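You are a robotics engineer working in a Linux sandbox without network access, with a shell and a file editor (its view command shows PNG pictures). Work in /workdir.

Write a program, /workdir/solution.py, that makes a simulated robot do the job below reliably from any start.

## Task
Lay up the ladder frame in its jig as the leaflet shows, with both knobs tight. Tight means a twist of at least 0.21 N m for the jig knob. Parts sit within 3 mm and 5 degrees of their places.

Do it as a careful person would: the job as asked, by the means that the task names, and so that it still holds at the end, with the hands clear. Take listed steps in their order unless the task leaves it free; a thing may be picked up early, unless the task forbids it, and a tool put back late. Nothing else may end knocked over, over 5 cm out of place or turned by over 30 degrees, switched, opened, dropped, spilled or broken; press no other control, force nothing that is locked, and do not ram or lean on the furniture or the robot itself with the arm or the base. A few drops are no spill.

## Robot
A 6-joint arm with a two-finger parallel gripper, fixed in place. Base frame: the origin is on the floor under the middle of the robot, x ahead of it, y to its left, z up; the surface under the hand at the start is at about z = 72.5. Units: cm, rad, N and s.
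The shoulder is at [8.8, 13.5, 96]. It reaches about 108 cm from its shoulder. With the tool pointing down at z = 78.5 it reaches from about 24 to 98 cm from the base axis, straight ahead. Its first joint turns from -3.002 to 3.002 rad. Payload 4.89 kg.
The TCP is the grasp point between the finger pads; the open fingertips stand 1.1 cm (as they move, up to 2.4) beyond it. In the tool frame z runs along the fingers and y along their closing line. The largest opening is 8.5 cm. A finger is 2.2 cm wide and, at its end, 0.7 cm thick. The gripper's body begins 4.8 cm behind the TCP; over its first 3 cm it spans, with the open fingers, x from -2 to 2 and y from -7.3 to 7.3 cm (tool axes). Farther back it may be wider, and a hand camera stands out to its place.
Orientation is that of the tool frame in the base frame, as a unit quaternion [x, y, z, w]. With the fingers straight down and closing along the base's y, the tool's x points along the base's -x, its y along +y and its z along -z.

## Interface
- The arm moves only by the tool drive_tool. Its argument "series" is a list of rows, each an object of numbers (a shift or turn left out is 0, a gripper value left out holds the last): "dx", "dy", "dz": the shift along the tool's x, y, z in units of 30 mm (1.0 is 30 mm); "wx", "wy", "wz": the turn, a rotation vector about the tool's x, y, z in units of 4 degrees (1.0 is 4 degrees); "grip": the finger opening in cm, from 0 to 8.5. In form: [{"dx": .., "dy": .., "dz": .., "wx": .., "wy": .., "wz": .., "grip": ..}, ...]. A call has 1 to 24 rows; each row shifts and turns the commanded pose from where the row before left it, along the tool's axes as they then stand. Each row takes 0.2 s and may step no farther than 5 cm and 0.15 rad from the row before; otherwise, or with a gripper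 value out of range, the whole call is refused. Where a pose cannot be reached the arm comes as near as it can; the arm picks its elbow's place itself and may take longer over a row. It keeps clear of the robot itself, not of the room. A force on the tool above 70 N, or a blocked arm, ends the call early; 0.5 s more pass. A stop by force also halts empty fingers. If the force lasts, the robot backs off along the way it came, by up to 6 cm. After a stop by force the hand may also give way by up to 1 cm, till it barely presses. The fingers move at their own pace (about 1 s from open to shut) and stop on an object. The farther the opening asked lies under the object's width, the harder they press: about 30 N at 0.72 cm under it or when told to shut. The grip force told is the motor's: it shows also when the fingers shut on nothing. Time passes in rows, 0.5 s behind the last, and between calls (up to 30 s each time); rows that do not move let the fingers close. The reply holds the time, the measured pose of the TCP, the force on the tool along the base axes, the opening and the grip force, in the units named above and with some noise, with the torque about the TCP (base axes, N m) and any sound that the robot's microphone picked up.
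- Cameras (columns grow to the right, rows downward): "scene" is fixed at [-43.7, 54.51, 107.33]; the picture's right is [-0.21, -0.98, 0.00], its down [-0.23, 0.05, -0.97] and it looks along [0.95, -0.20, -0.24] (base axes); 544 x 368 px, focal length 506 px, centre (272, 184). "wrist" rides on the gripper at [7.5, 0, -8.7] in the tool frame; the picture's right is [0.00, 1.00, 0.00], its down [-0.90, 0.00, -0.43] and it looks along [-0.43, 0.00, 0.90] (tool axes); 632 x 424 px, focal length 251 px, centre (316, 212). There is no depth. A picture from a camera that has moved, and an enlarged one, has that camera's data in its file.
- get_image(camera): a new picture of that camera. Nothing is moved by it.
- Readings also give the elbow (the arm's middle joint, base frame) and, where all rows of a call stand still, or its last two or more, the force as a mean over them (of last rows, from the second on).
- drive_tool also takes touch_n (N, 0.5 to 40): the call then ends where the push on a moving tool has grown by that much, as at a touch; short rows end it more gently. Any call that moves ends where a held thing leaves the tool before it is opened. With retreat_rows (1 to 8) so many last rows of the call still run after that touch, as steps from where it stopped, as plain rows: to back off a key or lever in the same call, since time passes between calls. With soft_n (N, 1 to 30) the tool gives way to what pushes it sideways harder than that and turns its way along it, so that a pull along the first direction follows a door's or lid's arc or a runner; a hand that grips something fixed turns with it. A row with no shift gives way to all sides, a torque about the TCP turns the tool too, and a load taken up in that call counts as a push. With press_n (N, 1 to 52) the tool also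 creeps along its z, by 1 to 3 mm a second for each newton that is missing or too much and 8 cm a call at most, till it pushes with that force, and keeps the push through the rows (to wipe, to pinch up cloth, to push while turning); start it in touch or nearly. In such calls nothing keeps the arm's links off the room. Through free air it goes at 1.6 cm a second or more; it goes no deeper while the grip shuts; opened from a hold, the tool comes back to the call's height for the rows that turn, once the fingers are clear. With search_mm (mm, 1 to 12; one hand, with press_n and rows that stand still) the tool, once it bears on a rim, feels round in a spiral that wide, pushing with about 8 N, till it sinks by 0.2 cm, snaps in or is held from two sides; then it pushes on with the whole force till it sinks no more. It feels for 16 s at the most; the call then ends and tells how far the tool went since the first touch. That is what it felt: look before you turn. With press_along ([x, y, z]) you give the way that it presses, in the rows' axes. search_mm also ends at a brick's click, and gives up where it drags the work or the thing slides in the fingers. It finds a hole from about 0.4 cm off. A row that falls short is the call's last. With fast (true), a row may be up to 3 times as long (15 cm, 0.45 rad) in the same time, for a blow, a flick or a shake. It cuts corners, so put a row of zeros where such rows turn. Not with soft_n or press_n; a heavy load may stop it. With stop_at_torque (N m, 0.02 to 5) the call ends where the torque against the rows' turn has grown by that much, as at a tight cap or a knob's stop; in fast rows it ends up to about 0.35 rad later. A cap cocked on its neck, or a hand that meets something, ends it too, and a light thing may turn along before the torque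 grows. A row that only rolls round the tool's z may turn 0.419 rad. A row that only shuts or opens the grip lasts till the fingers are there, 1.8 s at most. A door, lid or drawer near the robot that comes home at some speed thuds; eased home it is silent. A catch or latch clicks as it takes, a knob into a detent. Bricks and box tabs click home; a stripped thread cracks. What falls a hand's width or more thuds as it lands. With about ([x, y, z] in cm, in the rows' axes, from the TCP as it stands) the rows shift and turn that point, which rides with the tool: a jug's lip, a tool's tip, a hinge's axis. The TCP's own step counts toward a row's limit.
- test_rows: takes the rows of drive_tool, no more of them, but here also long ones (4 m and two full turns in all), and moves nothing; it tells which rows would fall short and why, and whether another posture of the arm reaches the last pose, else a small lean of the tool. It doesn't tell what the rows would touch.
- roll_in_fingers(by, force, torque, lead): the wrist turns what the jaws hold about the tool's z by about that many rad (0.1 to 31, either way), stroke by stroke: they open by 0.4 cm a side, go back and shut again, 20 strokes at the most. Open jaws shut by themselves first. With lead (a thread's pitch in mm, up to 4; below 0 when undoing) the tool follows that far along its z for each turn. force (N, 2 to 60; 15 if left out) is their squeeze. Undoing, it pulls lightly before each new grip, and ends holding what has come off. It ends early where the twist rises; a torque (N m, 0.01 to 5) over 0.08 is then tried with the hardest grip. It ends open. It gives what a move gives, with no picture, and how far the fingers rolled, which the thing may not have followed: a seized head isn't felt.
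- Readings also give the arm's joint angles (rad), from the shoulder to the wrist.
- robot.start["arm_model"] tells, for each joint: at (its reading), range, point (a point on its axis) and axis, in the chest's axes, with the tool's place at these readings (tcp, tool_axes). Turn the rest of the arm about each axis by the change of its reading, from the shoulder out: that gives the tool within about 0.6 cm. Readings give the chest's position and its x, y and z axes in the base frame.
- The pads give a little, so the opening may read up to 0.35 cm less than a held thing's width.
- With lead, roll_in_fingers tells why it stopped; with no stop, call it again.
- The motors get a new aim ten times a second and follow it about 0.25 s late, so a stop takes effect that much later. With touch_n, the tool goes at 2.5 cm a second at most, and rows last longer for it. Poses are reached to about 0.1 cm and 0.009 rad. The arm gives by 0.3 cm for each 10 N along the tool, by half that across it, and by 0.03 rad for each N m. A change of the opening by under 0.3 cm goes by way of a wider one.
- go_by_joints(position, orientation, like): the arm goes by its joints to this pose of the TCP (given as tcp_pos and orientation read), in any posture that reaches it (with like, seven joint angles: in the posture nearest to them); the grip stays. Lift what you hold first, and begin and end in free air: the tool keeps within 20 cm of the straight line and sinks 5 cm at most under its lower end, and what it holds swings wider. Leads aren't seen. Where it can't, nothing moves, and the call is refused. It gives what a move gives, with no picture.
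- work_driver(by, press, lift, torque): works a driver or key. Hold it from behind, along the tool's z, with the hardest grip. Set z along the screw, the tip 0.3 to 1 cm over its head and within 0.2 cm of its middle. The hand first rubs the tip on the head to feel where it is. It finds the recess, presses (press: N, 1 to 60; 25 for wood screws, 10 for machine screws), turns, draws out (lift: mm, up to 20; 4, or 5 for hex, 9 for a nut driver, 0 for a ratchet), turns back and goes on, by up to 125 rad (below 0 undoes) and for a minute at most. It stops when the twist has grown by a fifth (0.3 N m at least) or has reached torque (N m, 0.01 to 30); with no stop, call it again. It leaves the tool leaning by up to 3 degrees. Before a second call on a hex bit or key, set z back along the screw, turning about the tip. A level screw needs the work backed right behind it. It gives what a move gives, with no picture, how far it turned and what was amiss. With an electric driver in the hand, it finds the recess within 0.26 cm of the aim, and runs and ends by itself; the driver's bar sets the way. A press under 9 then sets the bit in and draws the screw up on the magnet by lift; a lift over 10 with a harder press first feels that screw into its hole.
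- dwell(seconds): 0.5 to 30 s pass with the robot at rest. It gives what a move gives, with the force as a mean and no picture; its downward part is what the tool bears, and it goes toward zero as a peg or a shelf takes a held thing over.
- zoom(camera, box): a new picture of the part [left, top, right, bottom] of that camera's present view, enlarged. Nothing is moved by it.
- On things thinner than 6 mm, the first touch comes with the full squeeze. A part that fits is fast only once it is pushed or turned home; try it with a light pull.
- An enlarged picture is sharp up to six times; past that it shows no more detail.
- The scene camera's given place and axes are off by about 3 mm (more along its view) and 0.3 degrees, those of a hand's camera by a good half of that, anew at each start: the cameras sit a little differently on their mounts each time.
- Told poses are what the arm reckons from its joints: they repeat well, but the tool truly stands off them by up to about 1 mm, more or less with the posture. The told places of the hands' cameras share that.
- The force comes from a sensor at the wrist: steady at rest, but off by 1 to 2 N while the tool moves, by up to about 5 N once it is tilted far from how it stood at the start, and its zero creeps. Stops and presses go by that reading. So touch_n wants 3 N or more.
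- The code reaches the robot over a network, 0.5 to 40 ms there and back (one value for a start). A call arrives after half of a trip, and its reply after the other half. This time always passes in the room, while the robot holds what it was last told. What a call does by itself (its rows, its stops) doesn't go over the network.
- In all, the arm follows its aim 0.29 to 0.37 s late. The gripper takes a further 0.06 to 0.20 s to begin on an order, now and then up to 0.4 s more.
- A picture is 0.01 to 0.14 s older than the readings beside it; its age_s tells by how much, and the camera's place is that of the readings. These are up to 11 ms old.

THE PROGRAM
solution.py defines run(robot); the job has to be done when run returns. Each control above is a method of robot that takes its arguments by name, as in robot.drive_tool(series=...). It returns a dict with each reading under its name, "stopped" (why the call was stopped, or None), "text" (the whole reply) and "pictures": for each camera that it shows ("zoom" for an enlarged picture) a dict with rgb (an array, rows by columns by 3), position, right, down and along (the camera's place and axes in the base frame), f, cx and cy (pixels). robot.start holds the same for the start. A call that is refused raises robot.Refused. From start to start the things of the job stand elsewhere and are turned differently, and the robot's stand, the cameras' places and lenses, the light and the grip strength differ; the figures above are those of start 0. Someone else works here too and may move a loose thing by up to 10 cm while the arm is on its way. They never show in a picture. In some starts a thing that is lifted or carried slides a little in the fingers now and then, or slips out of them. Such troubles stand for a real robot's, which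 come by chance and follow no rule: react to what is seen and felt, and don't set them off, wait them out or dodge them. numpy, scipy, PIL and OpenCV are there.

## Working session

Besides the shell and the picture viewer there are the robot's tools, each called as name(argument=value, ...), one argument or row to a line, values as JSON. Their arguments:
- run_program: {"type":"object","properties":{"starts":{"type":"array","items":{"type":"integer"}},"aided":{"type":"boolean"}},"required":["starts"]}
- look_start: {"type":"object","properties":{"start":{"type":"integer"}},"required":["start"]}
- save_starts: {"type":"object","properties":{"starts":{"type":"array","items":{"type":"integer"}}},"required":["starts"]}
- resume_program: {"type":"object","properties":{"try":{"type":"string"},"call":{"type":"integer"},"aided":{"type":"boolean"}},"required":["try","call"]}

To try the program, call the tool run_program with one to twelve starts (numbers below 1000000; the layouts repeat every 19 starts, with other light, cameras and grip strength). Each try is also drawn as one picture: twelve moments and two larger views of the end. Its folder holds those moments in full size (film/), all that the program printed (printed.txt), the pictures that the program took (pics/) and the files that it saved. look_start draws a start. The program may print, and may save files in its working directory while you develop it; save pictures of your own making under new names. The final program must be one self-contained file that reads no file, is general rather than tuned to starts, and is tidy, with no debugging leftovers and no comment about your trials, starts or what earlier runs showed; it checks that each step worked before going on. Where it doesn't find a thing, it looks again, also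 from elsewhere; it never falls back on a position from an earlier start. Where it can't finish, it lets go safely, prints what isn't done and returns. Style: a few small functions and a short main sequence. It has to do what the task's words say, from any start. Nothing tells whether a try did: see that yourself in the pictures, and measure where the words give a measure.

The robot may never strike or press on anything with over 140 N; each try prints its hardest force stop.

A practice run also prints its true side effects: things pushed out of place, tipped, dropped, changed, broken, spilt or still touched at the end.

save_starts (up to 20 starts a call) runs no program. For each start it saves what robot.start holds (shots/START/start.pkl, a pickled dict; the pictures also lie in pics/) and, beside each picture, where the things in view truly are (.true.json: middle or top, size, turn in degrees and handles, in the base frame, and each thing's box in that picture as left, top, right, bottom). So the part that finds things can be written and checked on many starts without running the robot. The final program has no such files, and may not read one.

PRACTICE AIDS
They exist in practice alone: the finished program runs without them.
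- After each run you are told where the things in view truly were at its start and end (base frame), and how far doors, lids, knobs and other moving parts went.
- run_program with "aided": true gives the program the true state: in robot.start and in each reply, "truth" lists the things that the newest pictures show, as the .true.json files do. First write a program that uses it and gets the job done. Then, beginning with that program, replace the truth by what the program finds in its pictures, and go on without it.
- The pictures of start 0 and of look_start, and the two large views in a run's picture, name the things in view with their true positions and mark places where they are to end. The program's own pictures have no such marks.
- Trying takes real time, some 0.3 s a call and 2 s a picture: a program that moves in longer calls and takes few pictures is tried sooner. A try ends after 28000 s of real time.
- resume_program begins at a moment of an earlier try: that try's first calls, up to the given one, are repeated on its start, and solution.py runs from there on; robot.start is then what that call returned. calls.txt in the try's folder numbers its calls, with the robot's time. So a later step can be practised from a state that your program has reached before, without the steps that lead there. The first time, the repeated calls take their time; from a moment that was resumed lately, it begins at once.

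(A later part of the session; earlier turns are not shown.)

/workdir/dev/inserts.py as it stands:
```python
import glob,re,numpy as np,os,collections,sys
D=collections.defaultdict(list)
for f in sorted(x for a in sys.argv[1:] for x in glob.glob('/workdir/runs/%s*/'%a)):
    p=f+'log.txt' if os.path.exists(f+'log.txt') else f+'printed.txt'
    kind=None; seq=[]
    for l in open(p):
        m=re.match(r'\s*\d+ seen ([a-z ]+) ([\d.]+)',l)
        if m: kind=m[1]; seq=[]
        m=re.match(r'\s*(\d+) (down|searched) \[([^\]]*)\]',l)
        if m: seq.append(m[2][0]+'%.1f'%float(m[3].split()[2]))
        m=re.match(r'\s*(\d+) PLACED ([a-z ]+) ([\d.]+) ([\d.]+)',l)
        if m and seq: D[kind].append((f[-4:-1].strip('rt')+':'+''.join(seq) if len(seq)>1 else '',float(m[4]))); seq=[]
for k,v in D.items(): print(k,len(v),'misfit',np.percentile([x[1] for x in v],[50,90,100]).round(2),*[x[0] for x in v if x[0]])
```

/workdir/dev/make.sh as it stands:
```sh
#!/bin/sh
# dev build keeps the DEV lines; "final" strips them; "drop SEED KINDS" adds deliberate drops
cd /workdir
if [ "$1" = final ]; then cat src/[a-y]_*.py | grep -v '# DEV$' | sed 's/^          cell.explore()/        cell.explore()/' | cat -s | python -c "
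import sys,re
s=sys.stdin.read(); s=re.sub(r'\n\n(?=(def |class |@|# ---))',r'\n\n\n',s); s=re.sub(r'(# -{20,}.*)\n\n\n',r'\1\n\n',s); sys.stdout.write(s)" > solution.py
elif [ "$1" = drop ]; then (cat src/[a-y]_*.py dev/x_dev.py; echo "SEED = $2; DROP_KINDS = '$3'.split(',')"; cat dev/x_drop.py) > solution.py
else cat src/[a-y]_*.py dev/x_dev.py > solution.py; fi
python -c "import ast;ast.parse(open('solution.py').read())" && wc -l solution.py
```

```bash
cd /workdir; cat src/h_job.py; cat dev/x_dev.py; cat dev/x_drop.py
```

```text
# ---------------------------------------------------------------- handling the parts

def close_views(cell, *things):
    """The whole picture, and an enlarged one of these things."""
    view = cell.arm.view()
    return [view] + cell.arm.enlarge(view, np.vstack([apply(thing.pose, thing.shape.cloud) for thing in things]))


def stand_off(part, T):
    """The pose, back from a grasp, from which the camera sees all of the part."""
    length = part.kind.size[0]
    back = T @ flat(0.15 * length * (length > 5), 0, -6.5 - 0.6 * length - part.kind.size[2] / 2)
    return back if reachable(back, 0.3) else raised(T, 12)


def confirm(cell, part, grasp):
    """Measure the part anew from before its grasp."""
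    cell.travel(stand_off(part, part.pose @ grasp.tool))
    seen = fit(replace(part), close_views(cell, part), cell.others(part), (0.6, 0.6, 0.01, 0.001, 0.001, 0.15))
    log(cell, 'seen', part.kind.name, seen.score, twist_of(inv(part.pose) @ seen.pose), 'grasp', grasp.cost, grasp.width, twist_of(inv(cell.jig.pose) @ part.pose @ grasp.tool))  # DEV
    if seen.score < part.kind.proof:
        cell.things.remove(part)
        raise Trouble('the %s is not where it was' % part.kind.name)
    spin = heading(inv(seen.pose) @ part.pose) * part.kind.round
    part.pose = seen.pose @ flat(yaw=spin)


def take(cell, part, grasp):
    """Grip the part."""
    arm, cell.spot = cell.arm, part.place.copy()
    arm.grip(max(grasp.opening, 4.5))
    confirm(cell, part, grasp)
    T = part.pose @ grasp.tool
    arm.grip(grasp.opening)
    arm.move(raised(T, 4.5), step=2.5)
    if not arm.feel(T, 7) and norm(arm.pose[:3, 3] - T[:3, 3]) > 0.3:
        log(cell, 'touch', twist_of(inv(T) @ arm.pose))  # DEV
        cell.things.remove(part)
        raise Trouble('the fingers met something by the %s' % part.kind.name)
    arm.grip(0)
    log(cell, 'grip', arm.gap, arm.reply['grasp_force'], twist_of(inv(T) @ arm.pose), arm.reply['force'], arm.reply['moment'])  # DEV
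    if not -0.45 < arm.gap - grasp.width < 0.25:
        arm.grip(grasp.opening)
        cell.things.remove(part)
        raise Trouble('the fingers did not get the %s' % part.kind.name)
    cell.held, cell.grip = part, inv(grasp.tool)


def lift(cell, grasp):
    """Lift the gripped part free; false where it holds fast."""
    arm, start = cell.arm, cell.arm.aim
    if grasp.slide[:2, 3].any():
        arm.feel(raised(grasp.slide @ arm.aim, 0.2), 15)
    free = arm.feel(raised(arm.aim, 1.2), 18, 0.5)
    if not free:
        log(cell, 'FAST', arm.pose[:3, 3] - start[:3, 3], arm.reply['force'])  # DEV
        arm.move(start, step=0.5)
    return free


def let_go(cell):
    arm, cell.held = cell.arm, None
    if arm.reply['grasp_force'] > 5:
        arm.grip(arm.gap + 0.95)
    arm.move(arm.aim @ flat(z=-4), step=1)


def measure_grip(cell, views):
    """Find how the held part sits in the fingers; it may have slid."""
    arm, part, others = cell.arm, cell.held, cell.others()
    part.pose = arm.pose @ cell.grip
    best = fit(replace(part), views, others, (0.06, 0.06, 0.01, 0.01, 0.01, 0.01), views[0].camera)
    first = best.score  # DEV
    if best.score < 0.7 or norm(best.place - part.place) > 0.15:
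        best.score += 0.02
        for tilt, shift in product(np.arange(-3, 4) * 0.3, (0, 0.8)):
            guess = replace(part, pose=arm.pose @ pose((0, 0, 1 + shift), (0, tilt, 0)) @ flat(z=-1) @ cell.grip)
            fit(guess, views, others, (0.4, 0.06, 0.3, 0.02, 0.15, 0.02), arm.pose)
            best = max(best, guess, key=lambda thing: thing.score)
    log(cell, 'in hand', first, best.score, twist_of(inv(arm.pose) @ best.pose @ inv(cell.grip)), arm.gap, arm.reply['force'], arm.reply['moment'])  # DEV
    if best.score < 0.8 * part.kind.proof or arm.gap < 0.2:
        raise Trouble('the %s is not seen in the fingers' % part.kind.name)
    part.pose, cell.grip = best.pose, inv(arm.pose) @ best.pose


def sight(cell, goal):
    """Measure the held part and its seat in the same pictures; gives the pose of the tool that seats it."""
    part = cell.held
    part.pose = cell.arm.pose @ cell.grip
    views = close_views(cell, part, Thing(part.shape, goal))
    measure_grip(cell, views)
    hosts = [thing for thing in cell.seated if part.kind in (BUSH, LUG) and thing.kind in (RAIL, END_TUBE)]
    host = min(hosts, key=Thing(part.shape, goal).gap_to, default=cell.jig)
    seen = fit(replace(host), views, cell.others(host) + [part], (0.2, 0.2, 0.05, 0.002, 0.002, 0.004),
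               reaches=(0.3, 0.15, 0.08, 0.05))
    log(cell, 'host', seen.score, (seen.pose @ inv(host.pose) @ goal)[:3, 3] - goal[:3, 3])  # DEV
    goal = seen.pose @ inv(host.pose) @ goal
    T = goal @ flat(yaw=heading(inv(goal) @ part.pose) * part.kind.round) @ inv(cell.grip)
    if Obstacles(cell.others()).room(cell.arm.hand().shape, T) < -0.1:
        raise Trouble('the %s has slid too far in the fingers' % part.kind.name)
    return T


def entry(kind):
    """How high over its goal the part may first touch something."""
    return {RAIL: 3.7, END_TUBE: 2.6, CROSS_TUBE: 2.6, CLAMP: 2.7, KNOB: 1.5 - THREAD}.get(kind, kind.stem)


def insert(cell, goal):
    """Lower the held part to the goal, feeling for the way in if it lands on a rim."""
    arm, kind = cell.arm, cell.held.kind
    cell.travel(raised(goal @ inv(cell.grip), entry(kind) + 1.4))
    T = sight(cell, goal)
    for shift in 0, 0.1, -0.1, 0:
        arm.move(raised(T, entry(kind) + 0.6), step=0.5)
        T = sight(cell, goal @ flat(x=shift * (not kind.round)))
        arm.move(raised(T, entry(kind) + 0.35), step=0.5)
        arm.feel(raised(T, -0.3), 6, 0.3)
        log(cell, 'down', arm.pose[:3, 3] - T[:3, 3], arm.reply['force'], arm.reply['moment'])  # DEV
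        if arm.pose[2, 3] - T[2, 3] > 0.3:
            arm.press(12, 3)
            log(cell, 'searched', arm.pose[:3, 3] - T[:3, 3], arm.reply['force'], said(cell))  # DEV
        if arm.pose[2, 3] - T[2, 3] < 0.42:
            return
        arm.move(raised(arm.aim, max(0, T[2, 3] + entry(kind) + 0.6 - arm.aim[2, 3])), step=0.5)
    raise Trouble('the %s does not go in' % kind.name)


def tighten(arm):
    """Run the knob down its thread till it takes the full twist."""
    for _ in range(6):
        stopped = arm.note(arm.robot.roll_in_fingers(by=31, force=15, torque=TWIST, lead=1.25))['stopped']
        log(arm, 'rolled', arm.pose[:3, 3], arm.gap, arm.reply['moment'], said(arm))  # DEV
        if stopped and 'torque' in stopped:
            return
        if stopped:
            break
    raise Trouble('the knob did not come tight')


def set_down(cell, grasp):
    """Put the held part on a free place of the bench."""
    arm, part = cell.arm, cell.held
    goal = parking(part, grasp, cell.jig, cell.things)
    T = goal @ grasp.tool
    cell.travel(raised(T, 2))
    arm.feel(raised(T, -0.2), 5, 0.25)
    log(cell, 'parked', twist_of(inv(cell.jig.pose) @ goal), arm.pose[:3, 3] - T[:3, 3], arm.reply['force'])  # DEV
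    part.pose, cell.spot = max((goal @ like for like in part.kind.likes), key=lambda lie: lie[2, 2]), goal[:3, 3]
    let_go(cell)


def misfit(part, seat):
    """How far the part is from its seat, as a share of what is allowed."""
    offset = min((inv(seat) @ part.pose @ like for like in part.kind.likes), key=lambda T: -np.trace(T))
    turn = np.arccos(min(1, offset[2, 2])) if part.kind.round else norm(twist_of(offset)[3:])
    return max(norm(offset[:3, 3]) / 0.3, turn / np.radians(5))


def check_seat(cell, part, seat):
    """Look whether the part sits where it belongs; in doubt, from more sides."""
    cell.arm.grip(4.5)
    cell.travel(stand_off(part, cell.arm.aim @ flat(z=4)))
    views = close_views(cell, part)
    for turn in (1.3, -1.3, None):
        fit(part, views, cell.others(), (0.3, 0.3, 0.3, 0.03, 0.03, 0.05))
        log(cell, 'PLACED', part.kind.name, part.score, misfit(part, seat), twist_of(inv(seat) @ part.pose))  # DEV
        if part.score > part.kind.proof and misfit(part, seat) < (0.75 if turn else 0.95):
            part.pose = seat
            return cell.seated.append(part)
        if turn:
            views += cell.look_closely(part, turn)
    cell.things.remove(part)
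    raise Trouble('the %s does not sit right' % part.kind.name)


def transfer(cell, part, grasp, seat):
    """Bring the part to its seat. A knob that already holds on its stud is only tightened."""
    goal = placing(part.kind, grasp, seat, Obstacles(cell.others(part)))[1]
    take(cell, part, grasp)
    if lift(cell, grasp):
        insert(cell, goal)
    elif part.kind is not KNOB or norm((part.place - seat[:3, 3])[:2]) > 0.4:
        let_go(cell)
        raise Trouble('the %s holds fast' % part.kind.name)
    part.pose, cell.held, cell.spot = seat, None, seat[:3, 3]
    if part.kind is RAIL:
        cell.arm.feel(pose(0.2 * unit(seat[:3, 3] - cell.jig.place)) @ cell.arm.aim, 5, 0.1)     # out against the pins
        log(cell, 'pushed', cell.arm.reply['force'], cell.arm.reply['stopped'])  # DEV
    if part.kind is KNOB:
        tighten(cell.arm)
    let_go(cell)
    check_seat(cell, part, seat)


def make_way(cell, parts):
    """Move one of these parts, or one that blocks it, to a free place."""
    blockers = (other for part in parts for other in sorted(cell.loose(), key=part.gap_to)
                if other is not part and part.gap_to(other) < 3 and plan_lift(part, cell.others(other)))
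    for part in chain(parts, blockers):
        grasp = plan_lift(part, cell.things)
        if grasp:
            take(cell, part, grasp)
            if lift(cell, grasp):
                return set_down(cell, grasp)
            let_go(cell)
    cell.things = cell.others(*parts)
    raise Trouble('no part for the next seat can be taken')


def lies_on_jig(part, jig):
    points = apply(inv(jig.pose) @ part.pose, part.kind.body.cloud)
    return np.any((abs(points[:, 0]) < 18.2) & (abs(points[:, 1]) < 11.7) & (points[:, 2] > -0.3))


def advance(cell, kind, seat):
    """One step toward filling the seat; true once it is filled. What lies astray on the jig goes first."""
    parts = [part for part in cell.loose() if lies_on_jig(part, cell.jig)] or cell.loose(kind)
    parts.sort(key=lambda part: norm(part.place - seat[:3, 3]))
    plans = []
    for part in parts:
        grasp = part.kind is kind and plan_transfer(part, seat, cell.things)
        plans += [(part, grasp)] if grasp else []
        if grasp and grasp.cost < 0.5:
            break
    if plans:
        transfer(cell, *min(plans, key=lambda plan: plan[1].cost), seat)
    else:
        make_way(cell, parts)
    return bool(plans)


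def empty_hand(cell):
    """After a failed step: go up, and put aside what is still held."""
    arm, part = cell.arm, cell.held
    if part is not None and (arm.gap < 0.2 or 'left the tool' in (arm.reply['stopped'] or '')):
        cell.things.remove(part)
        cell.held, cell.spot = None, arm.pose[:3, 3]
    if cell.held is not None:
        arm.feel(raised(arm.aim, 1.2), 18)
        set_down(cell, Grasp(inv(cell.grip), arm.gap))
    elif arm.pose[2, 3] < BENCH + 12:
        let_go(cell)


def install(cell, kind, seat):
    """Fill one seat, starting anew whenever a step fails."""
    failed = False
    save(cell)  # DEV
    for _ in range(16):
        try:
            if failed:
                empty_hand(cell)
                cell.search()
            failed = False
            if advance(cell, kind, seat):
                return
        except (Trouble, cell.arm.robot.Refused) as trouble:
            log(cell, 'TROUBLE', trouble, cell.arm.gap, cell.arm.pose[:3, 3], said(cell))  # DEV
            print('Trying again: %s.' % trouble)
            failed = True
    raise Trouble('a %s could not be seated' % kind.name)


def withdraw(cell):
    """Leave with an empty hand, clear of the work."""
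    try:
        if cell.held is not None:
            empty_hand(cell)
        cell.arm.move(raised(cell.arm.aim, max(0, BENCH + 22 - cell.arm.aim[2, 3])), step=2)
    except (Trouble, cell.arm.robot.Refused) as trouble:
        print('The hand could not get clear: %s.' % trouble)


def run(robot):
    cell = Cell(robot)
    seats = [(kind, seat) for kind in PARTS for seat in kind.seats]
    try:
        if restore(cell): seats = seats[len(cell.seated):]  # DEV
        else:  # DEV
          cell.explore()
        log(cell, 'missing', [k.name for k in cell.missing()], twist_of(cell.jig.pose), twist_of(cell.arm.lens))  # DEV
        while seats:
            install(cell, seats[0][0], cell.jig.pose @ seats[0][1])
            seats.pop(0)
    except (Trouble, robot.Refused) as trouble:
        print('Stopped: %s.' % trouble)
    withdraw(cell)
    print('Not done: %s.' % ', '.join(kind.name for kind, _ in seats) if seats else 'The frame is laid up and clamped.')
    print('sim time', cell.arm.reply['time_s'])  # DEV


import pickle
np.set_printoptions(suppress=True, linewidth=200)
STATE = None
def log(cell, *words):
    arm = getattr(cell, 'arm', cell)
    with open('log.txt', 'a') as f:
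        print('%4.0f' % arm.reply['time_s'], *[np.round(w, 2) if isinstance(w, (float, np.ndarray)) else w for w in words], file=f)
def said(cell):
    return getattr(cell, 'arm', cell).reply['text'].split('chest axes')[-1].split(']]')[-1].replace('\n', ' | ')
def state(cell):
    return cell.arm.lens.tolist(), [(t.kind.name, t.pose.tolist(), t in cell.seated) for t in cell.things]
def save(cell):
    pickle.dump(state(cell), open('state_%06.1f.pkl' % cell.arm.reply['time_s'], 'wb'))
def keep(cell, views):
    pickle.dump((state(cell), cell.spot, len(views), TRUTH[-len(views):]), open('search_%06.1f.pkl' % cell.arm.reply['time_s'], 'wb'))
def restore(cell):
    if STATE is None or cell.arm.reply['time_s'] < 1: return False
    kinds = {k.name: k for k in PARTS + (JIG, RACK, LEAFLET)}
    cell.arm.lens[:] = STATE[0]
    cell.things = [Thing(kinds[n].shape, np.array(T), kinds[n], 1.0) for n, T, _ in STATE[1]]
    cell.seated = [t for t, row in zip(cell.things, STATE[1]) if row[2]]
    cell.jig = cell.things[0]; cell.spot = cell.jig.place
    return True
TRUTH = []
def _view(self):
    reply = self.robot.get_image(camera='wrist')
    TRUTH.append(reply.get('truth'))
    return View(reply['pictures']['wrist'], self.hand(), self.lens)
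Arm.view = _view
def verify(cell, thing):
    c = thing.shape.corners; c = apply(thing.pose, (c.min(0) + c.max(0)) / 2)
    rows = [t for truth in TRUTH[-5:] if truth for t in (truth['things'] if isinstance(truth, dict) else truth) if thing.kind.name in t['name'].replace('slotted ', '')]
    if rows and len(TRUTH) > 25:
        t = min(rows, key=lambda t: norm(c - t['centre']))
        log(cell, '  TRUTH', c - t['centre'], 'tilt', t['tilt'], 'mine', np.degrees(np.arccos(min(1, thing.pose[2, 2]))))


DROPS = {}
RNG = np.random.default_rng(SEED)
_travel, _move = Cell.travel, Arm.move
def travel(self, goal):
    part = self.held
    key = len(self.seated) + 100 * len(STOCK)
    if part is None or DROPS.get(key, 0) >= 1 or part.kind.name not in DROP_KINDS or not lies_on_jig(replace(part, pose=goal @ self.grip), self.jig):
        return _travel(self, goal)
    DROPS[key] = DROPS.get(key, 0) + 1
    def move(*goals, step=4.0):
        arm = self.arm
        del arm.move
        poses = [arm.aim]
        for g in goals: poses += way(poses[-1], g, step)
        poses = poses[1:]
        safe = [i for i, T in enumerate(poses) if apply(inv(self.jig.pose), T[:3, 3])[1] > -17]
        k = int(RNG.choice(safe[len(safe) // 3:]))
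        if k > 20:
            arm.follow(poses[:k - 20]); poses = poses[k - 20:]; k = 20
        rows = []
        for before, after in zip([arm.aim, *poses], poses[:k + 3]):
            rows.append(dict(zip(('dx', 'dy', 'dz', 'wx', 'wy', 'wz'), (twist_of(inv(before) @ after) / np.repeat((3, np.radians(4)), 3)).tolist())))
        rows[k]['grip'] = min(8.5, arm.gap + 2.5)
        arm.note(arm.robot.drive_tool(series=rows))
        log(self, 'DROPPED', part.kind.name, twist_of(inv(self.jig.pose) @ poses[k] @ self.grip))
        arm.reply['stopped'] = 'left the tool'
        raise Trouble('dropped on purpose')
    self.arm.move = move
    _travel(self, goal)
Cell.travel = travel
_install = install
def install(cell, kind, seat):
    try:
        _install(cell, kind, seat)
    except Trouble as trouble:
        log(cell, 'GAVE UP', trouble); print('GAVE UP', trouble)
        if kind not in (PIN, BUSH, LUG): raise
        STOCK.remove(kind)
        DROPS.clear()
```

```bash
cd /workdir; sh dev/make.sh
```

```text
1402 solution.py
```

run_program(
  starts=[7,8,11,13],
)

```text
start 7: the program ran to its end; ended at 1023 s after 514 calls; force stops 0; side effects: none; picture: runs/020_start7/film.png
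truly, at the start (base frame, cm): jig pin middle [60.5, 7.1, 75.2], turned 108.0 degrees; flanged bush middle [87.5, 14.5, 74.3], turned -109.0 degrees; jig pin middle [67.1, -2.3, 75.2], turned 154.0 degrees; flanged bush middle [80.5, 5.6, 74.3], turned -108.0 degrees; jig pin middle [66.4, 15.6, 75.2], turned -142.0 degrees; flanged bush middle [70.2, 18.3, 74.3], turned 103.0 degrees; jig pin middle [50.0, 21.4, 75.2], turned -16.0 degrees; flanged bush middle [84.1, 8.9, 74.3], turned -132.0 degrees; side rail middle [41.3, 54.7, 73.7], turned 43.0 degrees; slotted end tube middle [21.0, 58.1, 73.7], turned 12.0 degrees; lifting lug middle [81.7, 20.9, 76.2], turned -45.0 degrees; bridge clamp middle [37.2, 31.4, 73.1], turned -47.0 degrees; side rail middle [34.4, 57.4, 73.7], turned 51.0 degrees; slotted end tube middle [37.3, 76.8, 73.7], turned 164.0 degrees; lifting lug middle [84.9, 24.0, 76.2], turned -45.0 degrees; bridge clamp middle [54.0, 19.3, 73.1], turned -55.0 degrees
truly, at the end (base frame, cm): jig pin middle [59.5, 22.5, 77.0], turned 137.0 degrees; flanged bush middle [43.2, 42.0, 78.1], turned -53.0 degrees; jig pin middle [73.0, 36.0, 77.0], turned -176.0 degrees; flanged bush middle [63.4, 21.9, 78.1], turned -98.0 degrees; jig pin middle [57.2, 51.8, 77.0], turned -112.0 degrees; flanged bush middle [73.7, 32.2, 78.1], turned -154.0 degrees; jig pin middle [43.7, 38.2, 77.0], turned -2.0 degrees; flanged bush middle [53.6, 52.3, 78.1], turned -102.0 degrees; side rail middle [63.6, 42.3, 77.3], turned -45.0 degrees; slotted end tube middle [47.9, 47.5, 77.3], turned 45.0 degrees; lifting lug middle [47.9, 47.5, 79.3], turned 45.0 degrees; bridge clamp middle [53.1, 42.4, 79.2], turned 45.0 degrees; side rail middle [53.2, 31.9, 77.3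], turned -45.0 degrees; slotted end tube middle [68.8, 26.7, 77.3], turned -135.0 degrees; lifting lug middle [68.8, 26.8, 79.3], turned 45.0 degrees; bridge clamp middle [63.6, 31.9, 79.2], turned 44.0 degrees
The frame is laid up and clamped.
sim time 1023.4

start 8: the program ran to its end; ended at 1228 s after 564 calls; force stops 0; side effects: none; picture: runs/020_start8/film.png
truly, at the start (base frame, cm): jig pin middle [43.2, 31.4, 75.2], turned 86.0 degrees; flanged bush middle [88.1, 19.7, 74.3], turned 166.0 degrees; jig pin middle [58.2, 12.5, 75.2], turned -36.0 degrees; flanged bush middle [71.3, 49.7, 74.4], turned 147.0 degrees; jig pin middle [51.1, 24.6, 76.4], turned -162.0 degrees; flanged bush middle [94.5, 13.6, 74.3], turned 45.0 degrees; jig pin middle [74.2, 31.5, 73.5], turned 118.0 degrees; flanged bush middle [86.4, 39.6, 74.3], turned 92.0 degrees; side rail middle [40.1, 60.1, 73.7], turned 42.0 degrees; slotted end tube middle [20.1, 71.2, 73.7], turned 6.0 degrees; lifting lug middle [81.7, 27.9, 76.2], turned -45.0 degrees; bridge clamp middle [37.2, 38.7, 73.1], turned 113.0 degrees; side rail middle [33.6, 64.7, 73.7], turned 45.0 degrees; slotted end tube middle [39.6, 83.8, 73.7], turned 89.0 degrees; lifting lug middle [84.9, 31.1, 76.2], turned -45.0 degrees; bridge clamp middle [53.3, 21.0, 73.1], turned -48.0 degrees
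truly, at the end (base frame, cm): jig pin middle [43.7, 45.3, 77.0], turned 85.0 degrees; flanged bush middle [53.5, 59.5, 78.1], turned -164.0 degrees; jig pin middle [59.5, 29.5, 77.0], turned -21.0 degrees; flanged bush middle [73.6, 39.2, 78.1], turned 72.0 degrees; jig pin middle [57.2, 58.9, 77.0], turned -128.0 degrees; flanged bush middle [63.3, 29.0, 78.1], turned 60.0 degrees; jig pin middle [73.0, 43.1, 77.0], turned -30.0 degrees; flanged bush middle [43.1, 49.2, 78.1], turned 134.0 degrees; side rail middle [63.5, 49.4, 77.3], turned -45.0 degrees; slotted end tube middle [68.8, 33.8, 77.3], turned 45.0 degrees; lifting lug middle [48.0, 54.6, 79.3], turned 45.0 degrees; bridge clamp middle [53.2, 49.4, 79.2], turned 45.0 degrees; side rail middle [53.2, 39.0, 77.3], turned -45.0 degrees; slotted end tube middle [47.9, 54.6, 77.3], turned 45.0 degrees; lifting lug middle [68.8, 33.8, 79.3], turned 45.0 degrees; bridge clamp middle [63.6, 39.0, 79.2], turned 45.0 degrees
Trying again: the pin is not where it was.
The frame is laid up and clamped.
sim time 1228.1

start 11: the program ran to its end; ended at 1044 s after 520 calls; force stops 0; side effects: none; picture: runs/020_start11/film.png
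truly, at the start (base frame, cm): jig pin middle [79.8, 17.7, 75.2], turned 63.0 degrees; flanged bush middle [45.5, 19.8, 74.3], turned 44.0 degrees; jig pin middle [48.2, 27.0, 75.2], turned 83.0 degrees; flanged bush middle [79.1, 39.6, 74.3], turned -68.0 degrees; jig pin middle [38.6, 29.3, 75.2], turned -95.0 degrees; flanged bush middle [67.4, 54.9, 74.3], turned -91.0 degrees; jig pin middle [58.5, 11.2, 75.2], turned -24.0 degrees; flanged bush middle [82.6, 33.4, 74.3], turned -79.0 degrees; side rail middle [22.6, 75.6, 73.7], turned -148.0 degrees; slotted end tube middle [22.3, 60.5, 73.7], turned 27.0 degrees; lifting lug middle [78.1, 24.4, 76.2], turned -45.0 degrees; bridge clamp middle [31.3, 43.3, 73.1], turned 141.0 degrees; side rail middle [42.0, 66.4, 73.7], turned -126.0 degrees; slotted end tube middle [47.7, 83.1, 73.7], turned -136.0 degrees; lifting lug middle [81.3, 27.6, 76.2], turned -45.0 degrees; bridge clamp middle [50.3, 20.6, 73.1], turned -45.0 degrees
truly, at the end (base frame, cm): jig pin middle [69.5, 39.5, 77.0], turned 78.0 degrees; flanged bush middle [39.5, 45.5, 78.1], turned 81.0 degrees; jig pin middle [53.7, 55.3, 77.0], turned 99.0 degrees; flanged bush middle [59.8, 25.3, 78.1], turned -68.0 degrees; jig pin middle [40.1, 41.8, 77.0], turned -94.0 degrees; flanged bush middle [49.9, 56.0, 78.1], turned -82.0 degrees; jig pin middle [55.9, 26.0, 77.0], turned -8.0 degrees; flanged bush middle [70.1, 35.8, 78.1], turned -64.0 degrees; side rail middle [49.7, 35.4, 77.3], turned 135.0 degrees; slotted end tube middle [44.4, 51.0, 77.3], turned 45.0 degrees; lifting lug middle [44.4, 51.1, 79.3], turned 46.0 degrees; bridge clamp middle [60.0, 35.4, 79.2], turned -135.0 degrees; side rail middle [60.0, 45.9, 77.3], turned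 135.0 degrees; slotted end tube middle [65.2, 30.3, 77.3], turned -135.0 degrees; lifting lug middle [65.2, 30.2, 79.3], turned 45.0 degrees; bridge clamp middle [49.5, 45.9, 79.2], turned 45.0 degrees
Trying again: the part slipped out of the fingers.
The frame is laid up and clamped.
sim time 1043.5

start 13: the program ran to its end; ended at 1077 s after 521 calls; force stops 0; side effects: none; picture: runs/020_start13/film.png
truly, at the start (base frame, cm): jig pin middle [93.1, 10.0, 75.2], turned 29.0 degrees; flanged bush middle [81.3, 44.7, 74.3], turned 76.0 degrees; jig pin middle [96.8, 7.4, 75.2], turned -43.0 degrees; flanged bush middle [102.5, 17.7, 74.3], turned -25.0 degrees; jig pin middle [54.0, 28.6, 75.2], turned 114.0 degrees; flanged bush middle [96.9, 15.4, 74.3], turned 125.0 degrees; jig pin middle [69.9, 4.3, 75.2], turned 143.0 degrees; flanged bush middle [90.1, 35.1, 74.3], turned -20.0 degrees; side rail middle [44.4, 55.5, 73.7], turned 44.0 degrees; slotted end tube middle [24.1, 67.9, 73.7], turned -5.0 degrees; lifting lug middle [88.5, 22.0, 76.2], turned -51.0 degrees; bridge clamp middle [43.0, 36.1, 73.1], turned -48.0 degrees; side rail middle [42.7, 66.0, 73.7], turned 56.0 degrees; slotted end tube middle [44.2, 83.4, 73.7], turned -124.0 degrees; lifting lug middle [92.0, 24.8, 76.2], turned -51.0 degrees; bridge clamp middle [57.3, 18.1, 73.1], turned -38.0 degrees
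truly, at the end (base frame, cm): jig pin middle [63.0, 26.0, 77.0], turned 44.0 degrees; flanged bush middle [46.7, 45.6, 78.1], turned 127.0 degrees; jig pin middle [76.6, 39.5, 77.0], turned -34.0 degrees; flanged bush middle [77.1, 35.8, 78.1], turned 36.0 degrees; jig pin middle [47.2, 41.8, 77.0], turned 101.0 degrees; flanged bush middle [66.8, 25.3, 78.1], turned 137.0 degrees; jig pin middle [60.8, 55.3, 77.0], turned -169.0 degrees; flanged bush middle [57.0, 55.9, 78.1], turned -9.0 degrees; side rail middle [67.0, 45.9, 77.3], turned -45.0 degrees; slotted end tube middle [51.4, 51.0, 77.3], turned 45.0 degrees; lifting lug middle [51.4, 51.0, 79.3], turned 45.0 degrees; bridge clamp middle [56.7, 45.9, 79.2], turned 45.0 degrees; side rail middle [56.7, 35.4, 77.3], turned -45.0 degrees; slotted end tube middle [72.3, 30.2, 77.3], turned -135.0 degrees; lifting lug middle [72.3, 30.3, 79.3], turned 45.0 degrees; bridge clamp middle [67.1, 35.5, 79.2], turned 45.0 degrees
Trying again: the fingers met something by the clamp.
The frame is laid up and clamped.
sim time 1076.7
```

```bash
cd /workdir; python dev/inserts.py 020; for s in 7 8 11 13; do echo == $s; grep -n -A12 TROUBLE runs/020_start$s/log.txt | cut -c1-200 | head -40; grep pushed runs/020_start$s/log.txt; done
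```

```text
pin 16 misfit [0.18 0.26 0.32]
rail 8 misfit [0.84 1.02 1.29] 13:d0.4s-0.3
end tube 8 misfit [0.33 0.74 0.76]
cross tube 4 misfit [0.72 0.98 1.07]
bush 16 misfit [0.48 1.   1.11] 13:d2.3s0.1 13:d2.4s0.2 13:d2.3s0.1
lug 8 misfit [0.26 0.37 0.4 ]
clamp 8 misfit [0.32 0.47 0.48]
knob 8 misfit [0.23 0.32 0.36] 11:d0.7s0.1
== 7
 212 pushed [-1.7, -2.6, -2.5] None
 246 pushed [2.5, 2.7, -3.8] None
== 8
34: 247 TROUBLE the pin is not where it was 4.47 [14.29 63.29 83.16] 
35- 258 match pin 0.54 [-37.44 -13.32  -2.56   1.72   0.78  -1.72]
36- 271   close 0.61 [-37.66 -13.11  -2.52   1.79   0.69  -1.78] [-1.    0.01 -0.  ]
37- 282 seen pin 0.61 [-0.   -0.2   0.02 -0.08  0.   -0.  ] grasp 1.36 2.0 [-39.62 -14.92  -0.68  -0.94   2.39   0.29]
38- 289 grip 1.95 29.8 [-0.04  0.04 -0.    0.   -0.    0.  ] [1.6, 0.7, 0.6] [-0.03, 0.28, -0.04]
39- 299 in hand 0.87 0.87 [ 0.02  0.01  0.01 -0.    0.   -0.  ] 1.95 [1.3, 0.3, -3.6] [-0.21, 0.01, -0.14]
40- 299 host 0.87 [-0.02 -0.03 -0.02]
41- 300 in hand 0.88 0.88 [ 0.01 -0.02  0.01 -0.    0.   -0.  ] 1.95 [2.1, 0.3, -2.5] [-0.07, 0.14, -0.19]
42- 300 host 0.87 [ 0.   -0.01 -0.02]
43- 304 down [-0.02  0.04  0.05] [2.6, 0.0, -0.7] [-0.06, 0.16, -0.22]
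44- 310 PLACED pin 0.85 0.12 [ 0.02 -0.03  0.01 -0.   -0.   -0.  ]
45- 315 seen rail 0.91 [ 0.01  0.   -0.   -0.    0.   -0.  ] grasp 0.3 2.5 [-24.1   -1.69   0.26  -2.16   2.28   0.  ]
46- 325 grip 2.49 29.8 [-0.01 -0.    0.03 -0.    0.    0.  ] [-0.5, 0.7, 0.7] [-0.06, -0.05, 0.0]
 338 pushed [-2.8, -3.0, -2.3] None
 373 pushed [1.8, 2.7, -3.1] None
== 11
13: 114 TROUBLE the part slipped out of the fingers 0.0 [53.39 54.74 83.87]  | stopped in row 20: the held thing left the tool; the commanded pose is now the measured one
14- 125 match pin 0.82 [-6.68  2.97  1.82  0.    0.   -0.05]
15- 135 seen pin 0.76 [ 0.01 -0.01 -0.   -0.   -0.   -0.02] grasp 0.05 2.0 [-6.68  2.97  6.11 -1.85  2.54  0.  ]
16- 142 grip 1.96 35.2 [ 0.02 -0.03  0.03 -0.    0.    0.01] [-0.1, 0.1, 0.3] [0.02, -0.01, 0.02]
17- 145 in hand 0.73 0.73 [ 0.01 -0.01  0.   -0.   -0.    0.  ] 1.96 [0.1, 0.3, -0.5] [-0.03, -0.01, 0.01]
18- 145 host 0.84 [-0.01 -0.04 -0.02]
19- 146 in hand 0.78 0.78 [-0.03  0.01 -0.01  0.    0.   -0.  ] 1.96 [-0.7, 0.2, -1.0] [-0.04, -0.11, 0.0]
20- 146 host 0.84 [-0.   -0.02  0.01]
21- 150 down [-0.02 -0.    0.01] [-0.2, 0.5, 0.1] [-0.06, -0.01, 0.0]
22- 156 PLACED pin 0.73 0.19 [ 0.01 -0.05  0.03 -0.   -0.    0.  ]
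23- 161 seen pin 0.81 [-0.03  0.02  0.    0.    0.   -0.  ] grasp 0.04 2.0 [ 23.5  -18.21   2.48   1.15  -2.92   0.  ]
24- 168 grip 1.99 35.0 [-0.08  0.04 -0.01 -0.    0.   -0.  ] [-0.7, 0.4, -0.2] [-0.05, -0.1, 0.02]
25- 173 in hand 0.7 0.72 [ 0.06  0.01  0.03  0.01 -0.   -0.  ] 1.99 [0.3, 0.1, -1.7] [0.02, 0.01, 0.02]
 239 pushed [-2.7, -3.6, -2.7] None
 282 pushed [0.2, 2.3, -3.5] None
== 13
139: 607 TROUBLE the fingers met something by the clamp 3.89 [57.42 18.12 75.96]  | stopped in row 12: the force on the tool changed by as much as was asked; the commanded pose now lies on the row's l
140- 617 match clamp 0.95 [  7.32 -18.33  -3.58  -0.     0.     0.1 ]
141- 628 seen clamp 0.94 [-0.04 -0.08 -0.   -0.    0.   -0.  ] grasp 0.27 2.5 [  7.32 -18.33  -0.95   0.16  -3.14   0.  ]
142- 636 grip 2.52 37.8 [-0.07 -0.03 -0.06 -0.    0.    0.01] [0.8, 0.1, 0.0] [-0.02, 0.04, 0.02]
143- 641 in hand 0.9 0.9 [ 0.03  0.06  0.01  0.   -0.   -0.  ] 2.52 [0.5, 0.1, -1.4] [-0.02, 0.05, -0.01]
144- 641 host 0.83 [-0.02 -0.    0.01]
145- 642 in hand 0.9 0.9 [-0.01  0.   -0.    0.   -0.   -0.  ] 2.52 [1.4, 0.0, -1.6] [0.0, 0.17, -0.01]
146- 642 host 0.84 [-0.04  0.02  0.03]
147- 647 down [ 0.01  0.05 -0.  ] [0.4, 0.2, 0.5] [0.03, 0.01, 0.0]
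148- 653 PLACED clamp 0.9 0.27 [ 0.04  0.06  0.04 -0.    0.    0.  ]
149- 659 seen knob 0.88 [ 0.03 -0.02  0.    0.   -0.   -0.02] grasp 0.15 3.17 [ 41.54 -12.7   -0.59   0.84  -3.03   0.  ]
150- 666 grip 3.19 37.4 [ 0.02  0.06 -0.07 -0.   -0.    0.  ] [0.9, -0.4, 0.4] [0.05, 0.12, 0.0]
151- 675 in hand 0.79 0.79 [ 0.04  0.04  0.02  0.   -0.   -0.  ] 3.19 [0.8, -0.8, -0.6] [0.09, 0.1, -0.02]
 224 pushed [0.6, -1.4, -3.2] stopped in row 3: the force on the tool changed by as much as was asked; the commanded pose now lies on the row's line, as far along as the tool got
 258 pushed [2.4, 0.9, -3.8] None
```

View /workdir/runs/020_start8/film.png

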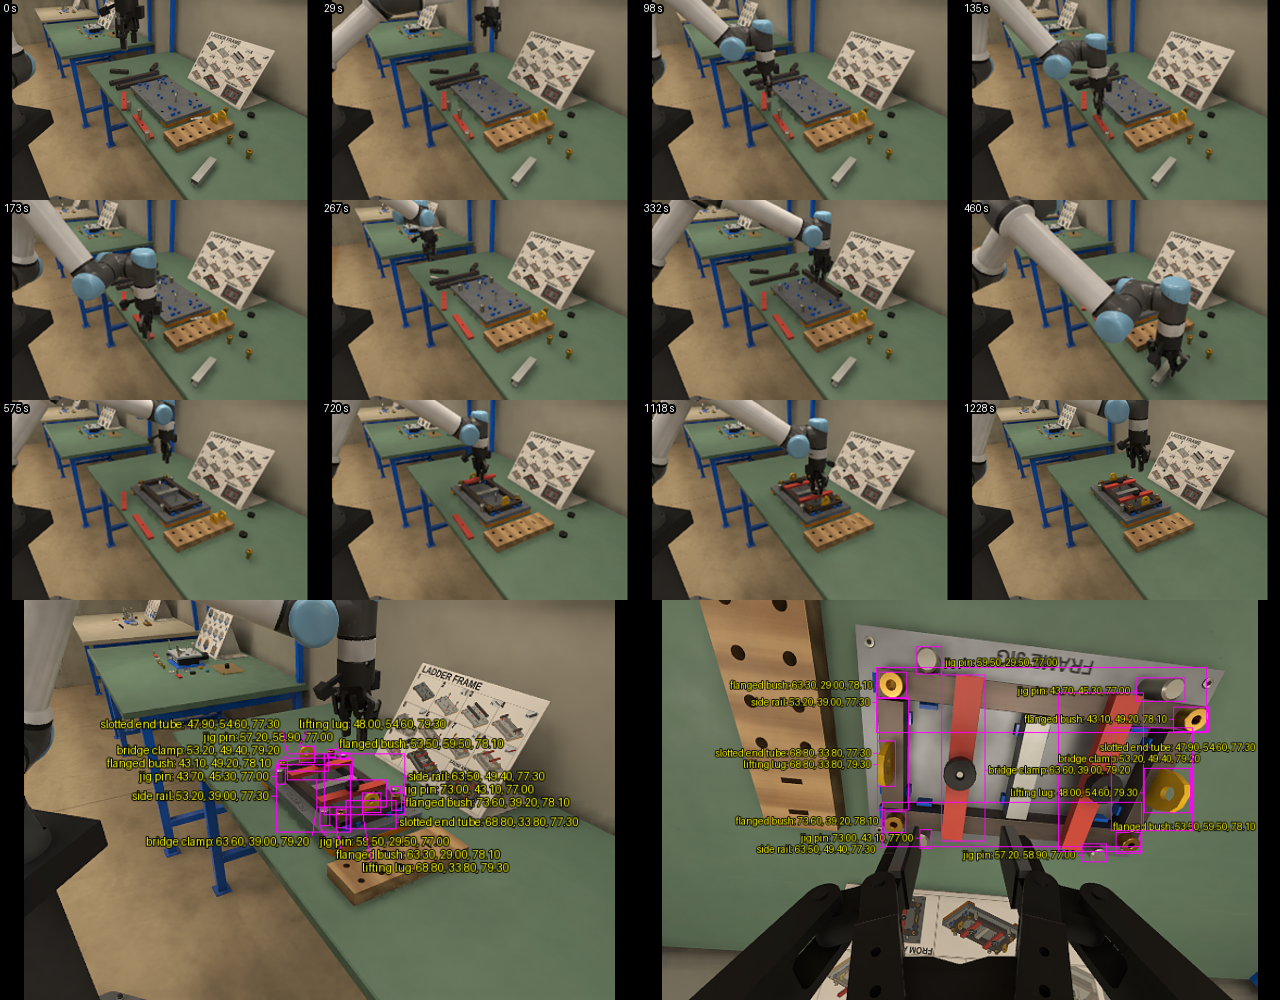

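```bash
cd /workdir; cat dev/inserts.py; sed -n 134,140p runs/020_start13/log.txt | cut -c1-220; grep -n -B1 -A1 "searched" runs/020_start13/log.txt | cut -c1-260; sed -n 1,36p runs/020_start8/log.txt | cut -c1-200
```

```text
import glob,re,numpy as np,os,collections,sys
D=collections.defaultdict(list)
for f in sorted(x for a in sys.argv[1:] for x in glob.glob('/workdir/runs/%s*/'%a)):
    p=f+'log.txt' if os.path.exists(f+'log.txt') else f+'printed.txt'
    kind=None; seq=[]
    for l in open(p):
        m=re.match(r'\s*\d+ seen ([a-z ]+) ([\d.]+)',l)
        if m: kind=m[1]; seq=[]
        m=re.match(r'\s*(\d+) (down|searched) \[([^\]]*)\]',l)
        if m: seq.append(m[2][0]+'%.1f'%float(m[3].split()[2]))
        m=re.match(r'\s*(\d+) PLACED ([a-z ]+) ([\d.]+) ([\d.]+)',l)
        if m and seq: D[kind].append((f[-4:-1].strip('rt')+':'+''.join(seq) if len(seq)>1 else '',float(m[4]))); seq=[]
for k,v in D.items(): print(k,len(v),'misfit',np.percentile([x[1] for x in v],[50,90,100]).round(2),*[x[0] for x in v if x[0]])
 586 host 0.86 [ 0.   -0.02 -0.04]
 591 down [ 0.06 -0.03  0.04] [0.0, -0.6, 1.8] [-0.02, 0.1, -0.03]
 597 PLACED clamp 0.9 0.24 [ 0.04 -0.05 -0.03  0.    0.   -0.  ]
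 601 seen clamp 0.95 [ 0.06  0.01 -0.   -0.   -0.    0.  ] grasp 0.26 2.5 [ 12.76 -19.19  -0.97   0.18  -3.14   0.  ]
 607 touch [-0.02  0.06 -0.9  -0.   -0.    0.  ]
 607 TROUBLE the fingers met something by the clamp 3.89 [57.42 18.12 75.96]  | stopped in row 12: the force on the tool changed by as much as was asked; the commanded pose now lies on the row's line, as far along as the
 617 match clamp 0.95 [  7.32 -18.33  -3.58  -0.     0.     0.1 ]
40- 210 down [ 0.11 -0.12  0.39] [3.6, -2.8, -5.6] [-0.21, -0.11, -0.01]
41: 222 searched [ 0.32 -0.05 -0.3 ] [0.8, -1.9, -2.3]  | stopped in row 3: it sank and bears again, or is held from two sides; the commanded pose is now the measured one
42- 224 pushed [0.6, -1.4, -3.2] stopped in row 3: the force on the tool changed by as much as was asked; the commanded pose now lies on the row's line, as far along as the tool got
--
92- 411 down [ 0.01 -0.02  2.3 ] [0.8, 0.2, -0.9] [0.04, 0.14, -0.01]
93: 420 searched [ 0.15 -0.23  0.15] [-1.0, 1.6, 0.5]  | stopped in row 3: it sank and bears again, or is held from two sides; the commanded pose is now the measured one
94- 425 PLACED bush 0.85 0.44 [ 0.1   0.02  0.08  0.01  0.   -0.  ]
--
101- 447 down [0.   0.02 2.38] [0.8, 0.1, -0.9] [0.01, 0.11, 0.0]
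102: 455 searched [-0.07 -0.25  0.16] [0.2, 1.6, 0.4]  | stopped in row 3: it sank and bears again, or is held from two sides; the commanded pose is now the measured one
103- 461 PLACED bush 0.85 0.56 [ 0.14 -0.09 -0.03  0.   -0.    0.  ]
--
110- 482 down [-0.04  0.02  2.31] [0.5, -0.3, -0.8] [-0.04, 0.15, 0.04]
111: 501 searched [-0.14 -0.03  0.07] [1.2, 2.9, 6.3] 
112- 506 PLACED bush 0.84 0.34 [ 0.02  0.07  0.08  0.    0.01 -0.  ]
  46 match pin 0.7 [  8.75 -19.02  -0.6   -0.     0.    -0.05]
  78   close 0.75 [  8.73 -19.02  -0.58  -0.     0.    -0.07] [ 0. -0.  1.]
  78 match pin 0.68 [19.91  1.41 -2.6  -1.01  1.32  1.01]
  90   close 0.77 [19.85  1.47 -2.9  -0.99  1.33  0.99] [-1. -0. -0.]
  90 missing [] [58.37 44.2  76.03 -0.   -0.   -0.79] [ 0.04 -0.11 -0.25  0.   -0.    0.  ]
  96 seen pin 0.78 [-0.    0.    0.    0.    0.   -0.01] grasp 0.06 2.0 [ -1.63 -19.72   2.48   1.94  -2.47   0.  ]
 103 grip 1.95 29.6 [ 0.04 -0.02  0.07  0.    0.   -0.  ] [0.1, -0.2, 0.4] [0.03, 0.02, -0.01]
 107 in hand 0.73 0.73 [-0.09 -0.03 -0.04 -0.01  0.    0.  ] 1.95 [0.8, -0.2, -1.1] [0.02, 0.11, 0.0]
 107 host 0.87 [ 0.   -0.01  0.01]
 108 in hand 0.73 0.73 [-0.01 -0.01 -0.01 -0.   -0.   -0.  ] 1.95 [0.8, 0.1, -1.0] [0.0, 0.1, 0.01]
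 108 host 0.86 [ 0.03 -0.01 -0.01]
 112 down [ 0.01 -0.05  0.  ] [0.3, 0.4, 1.0] [-0.03, 0.04, 0.01]
 118 PLACED pin 0.83 0.26 [ 0.04 -0.03  0.06  0.    0.    0.  ]
 129 seen pin 0.79 [ 0.01 -0.02  0.    0.   -0.    0.02] grasp 0.05 2.0 [  8.73 -19.02   3.71   1.47  -2.77   0.  ]
 136 grip 1.95 29.8 [-0.    0.03  0.05  0.   -0.    0.  ] [-0.1, 0.0, -0.2] [0.03, 0.0, 0.01]
 143 in hand 0.71 0.71 [ 0.   -0.04  0.    0.    0.    0.  ] 1.95 [0.1, -0.5, -1.2] [0.06, 0.01, 0.01]
 143 host 0.87 [ 0.01 -0.03 -0.02]
 144 in hand 0.72 0.72 [-0.04  0.03 -0.01  0.    0.    0.  ] 1.95 [0.4, -0.7, -1.0] [0.1, 0.07, 0.0]
 144 host 0.88 [ 0.01  0.01 -0.  ]
 148 down [0.02 0.01 0.02] [-0.4, 0.0, 0.9] [0.01, -0.04, 0.0]
 154 PLACED pin 0.62 0.16 [ 0.01  0.01  0.05  0.    0.   -0.  ]
 167 seen pin 0.75 [ 0.02 -0.01  0.   -0.    0.   -0.  ] grasp 0.04 2.0 [ 22.35 -22.51   2.48   1.21  -2.9    0.  ]
 174 grip 1.95 30.3 [ 0.07 -0.02  0.04  0.   -0.   -0.  ] [-0.1, 0.4, -0.2] [-0.06, 0.03, 0.01]
 179 in hand 0.75 0.75 [-0.07  0.   -0.02 -0.01  0.01 -0.  ] 1.95 [0.3, -1.1, -1.2] [0.17, 0.04, 0.0]
 179 host 0.84 [ 0.01 -0.   -0.01]
 180 in hand 0.75 0.75 [-0.01 -0.02 -0.01 -0.    0.    0.  ] 1.95 [0.6, -0.1, -0.6] [0.02, 0.08, 0.01]
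 180 host 0.84 [ 0.03  0.   -0.  ]
 184 down [ 0.03 -0.    0.  ] [0.6, 0.4, 1.2] [-0.04, 0.09, 0.01]
 190 PLACED pin 0.83 0.26 [ 0.06  0.02  0.04  0.   -0.    0.  ]
 211 seen pin 0.72 [-0.    0.16 -0.03  0.04  0.    0.  ] grasp 5.38 5.4 [20.49  2.21 -1.36 -0.19 -3.14 -0.  ]
 218 grip 5.49 28.8 [ 0.04  0.03 -0.06  0.    0.    0.  ] [0.2, 1.0, 0.5] [-0.09, -0.01, 0.0]
 235 parked [-39.   -12.    -2.56   1.76   0.73  -1.76] [ 0.01 -0.03 -0.26] [-0.1, 0.4, 0.5]
 247 seen pin 0.24 [ 0.01  0.03 -0.42 -0.1   0.03 -0.  ] grasp 1.37 2.0 [-40.89 -13.89  -0.7   -0.98   2.38   0.31]
 247 TROUBLE the pin is not where it was 4.47 [14.29 63.29 83.16] 
 258 match pin 0.54 [-37.44 -13.32  -2.56   1.72   0.78  -1.72]
 271   close 0.61 [-37.66 -13.11  -2.52   1.79   0.69  -1.78] [-1.    0.01 -0.  ]
```

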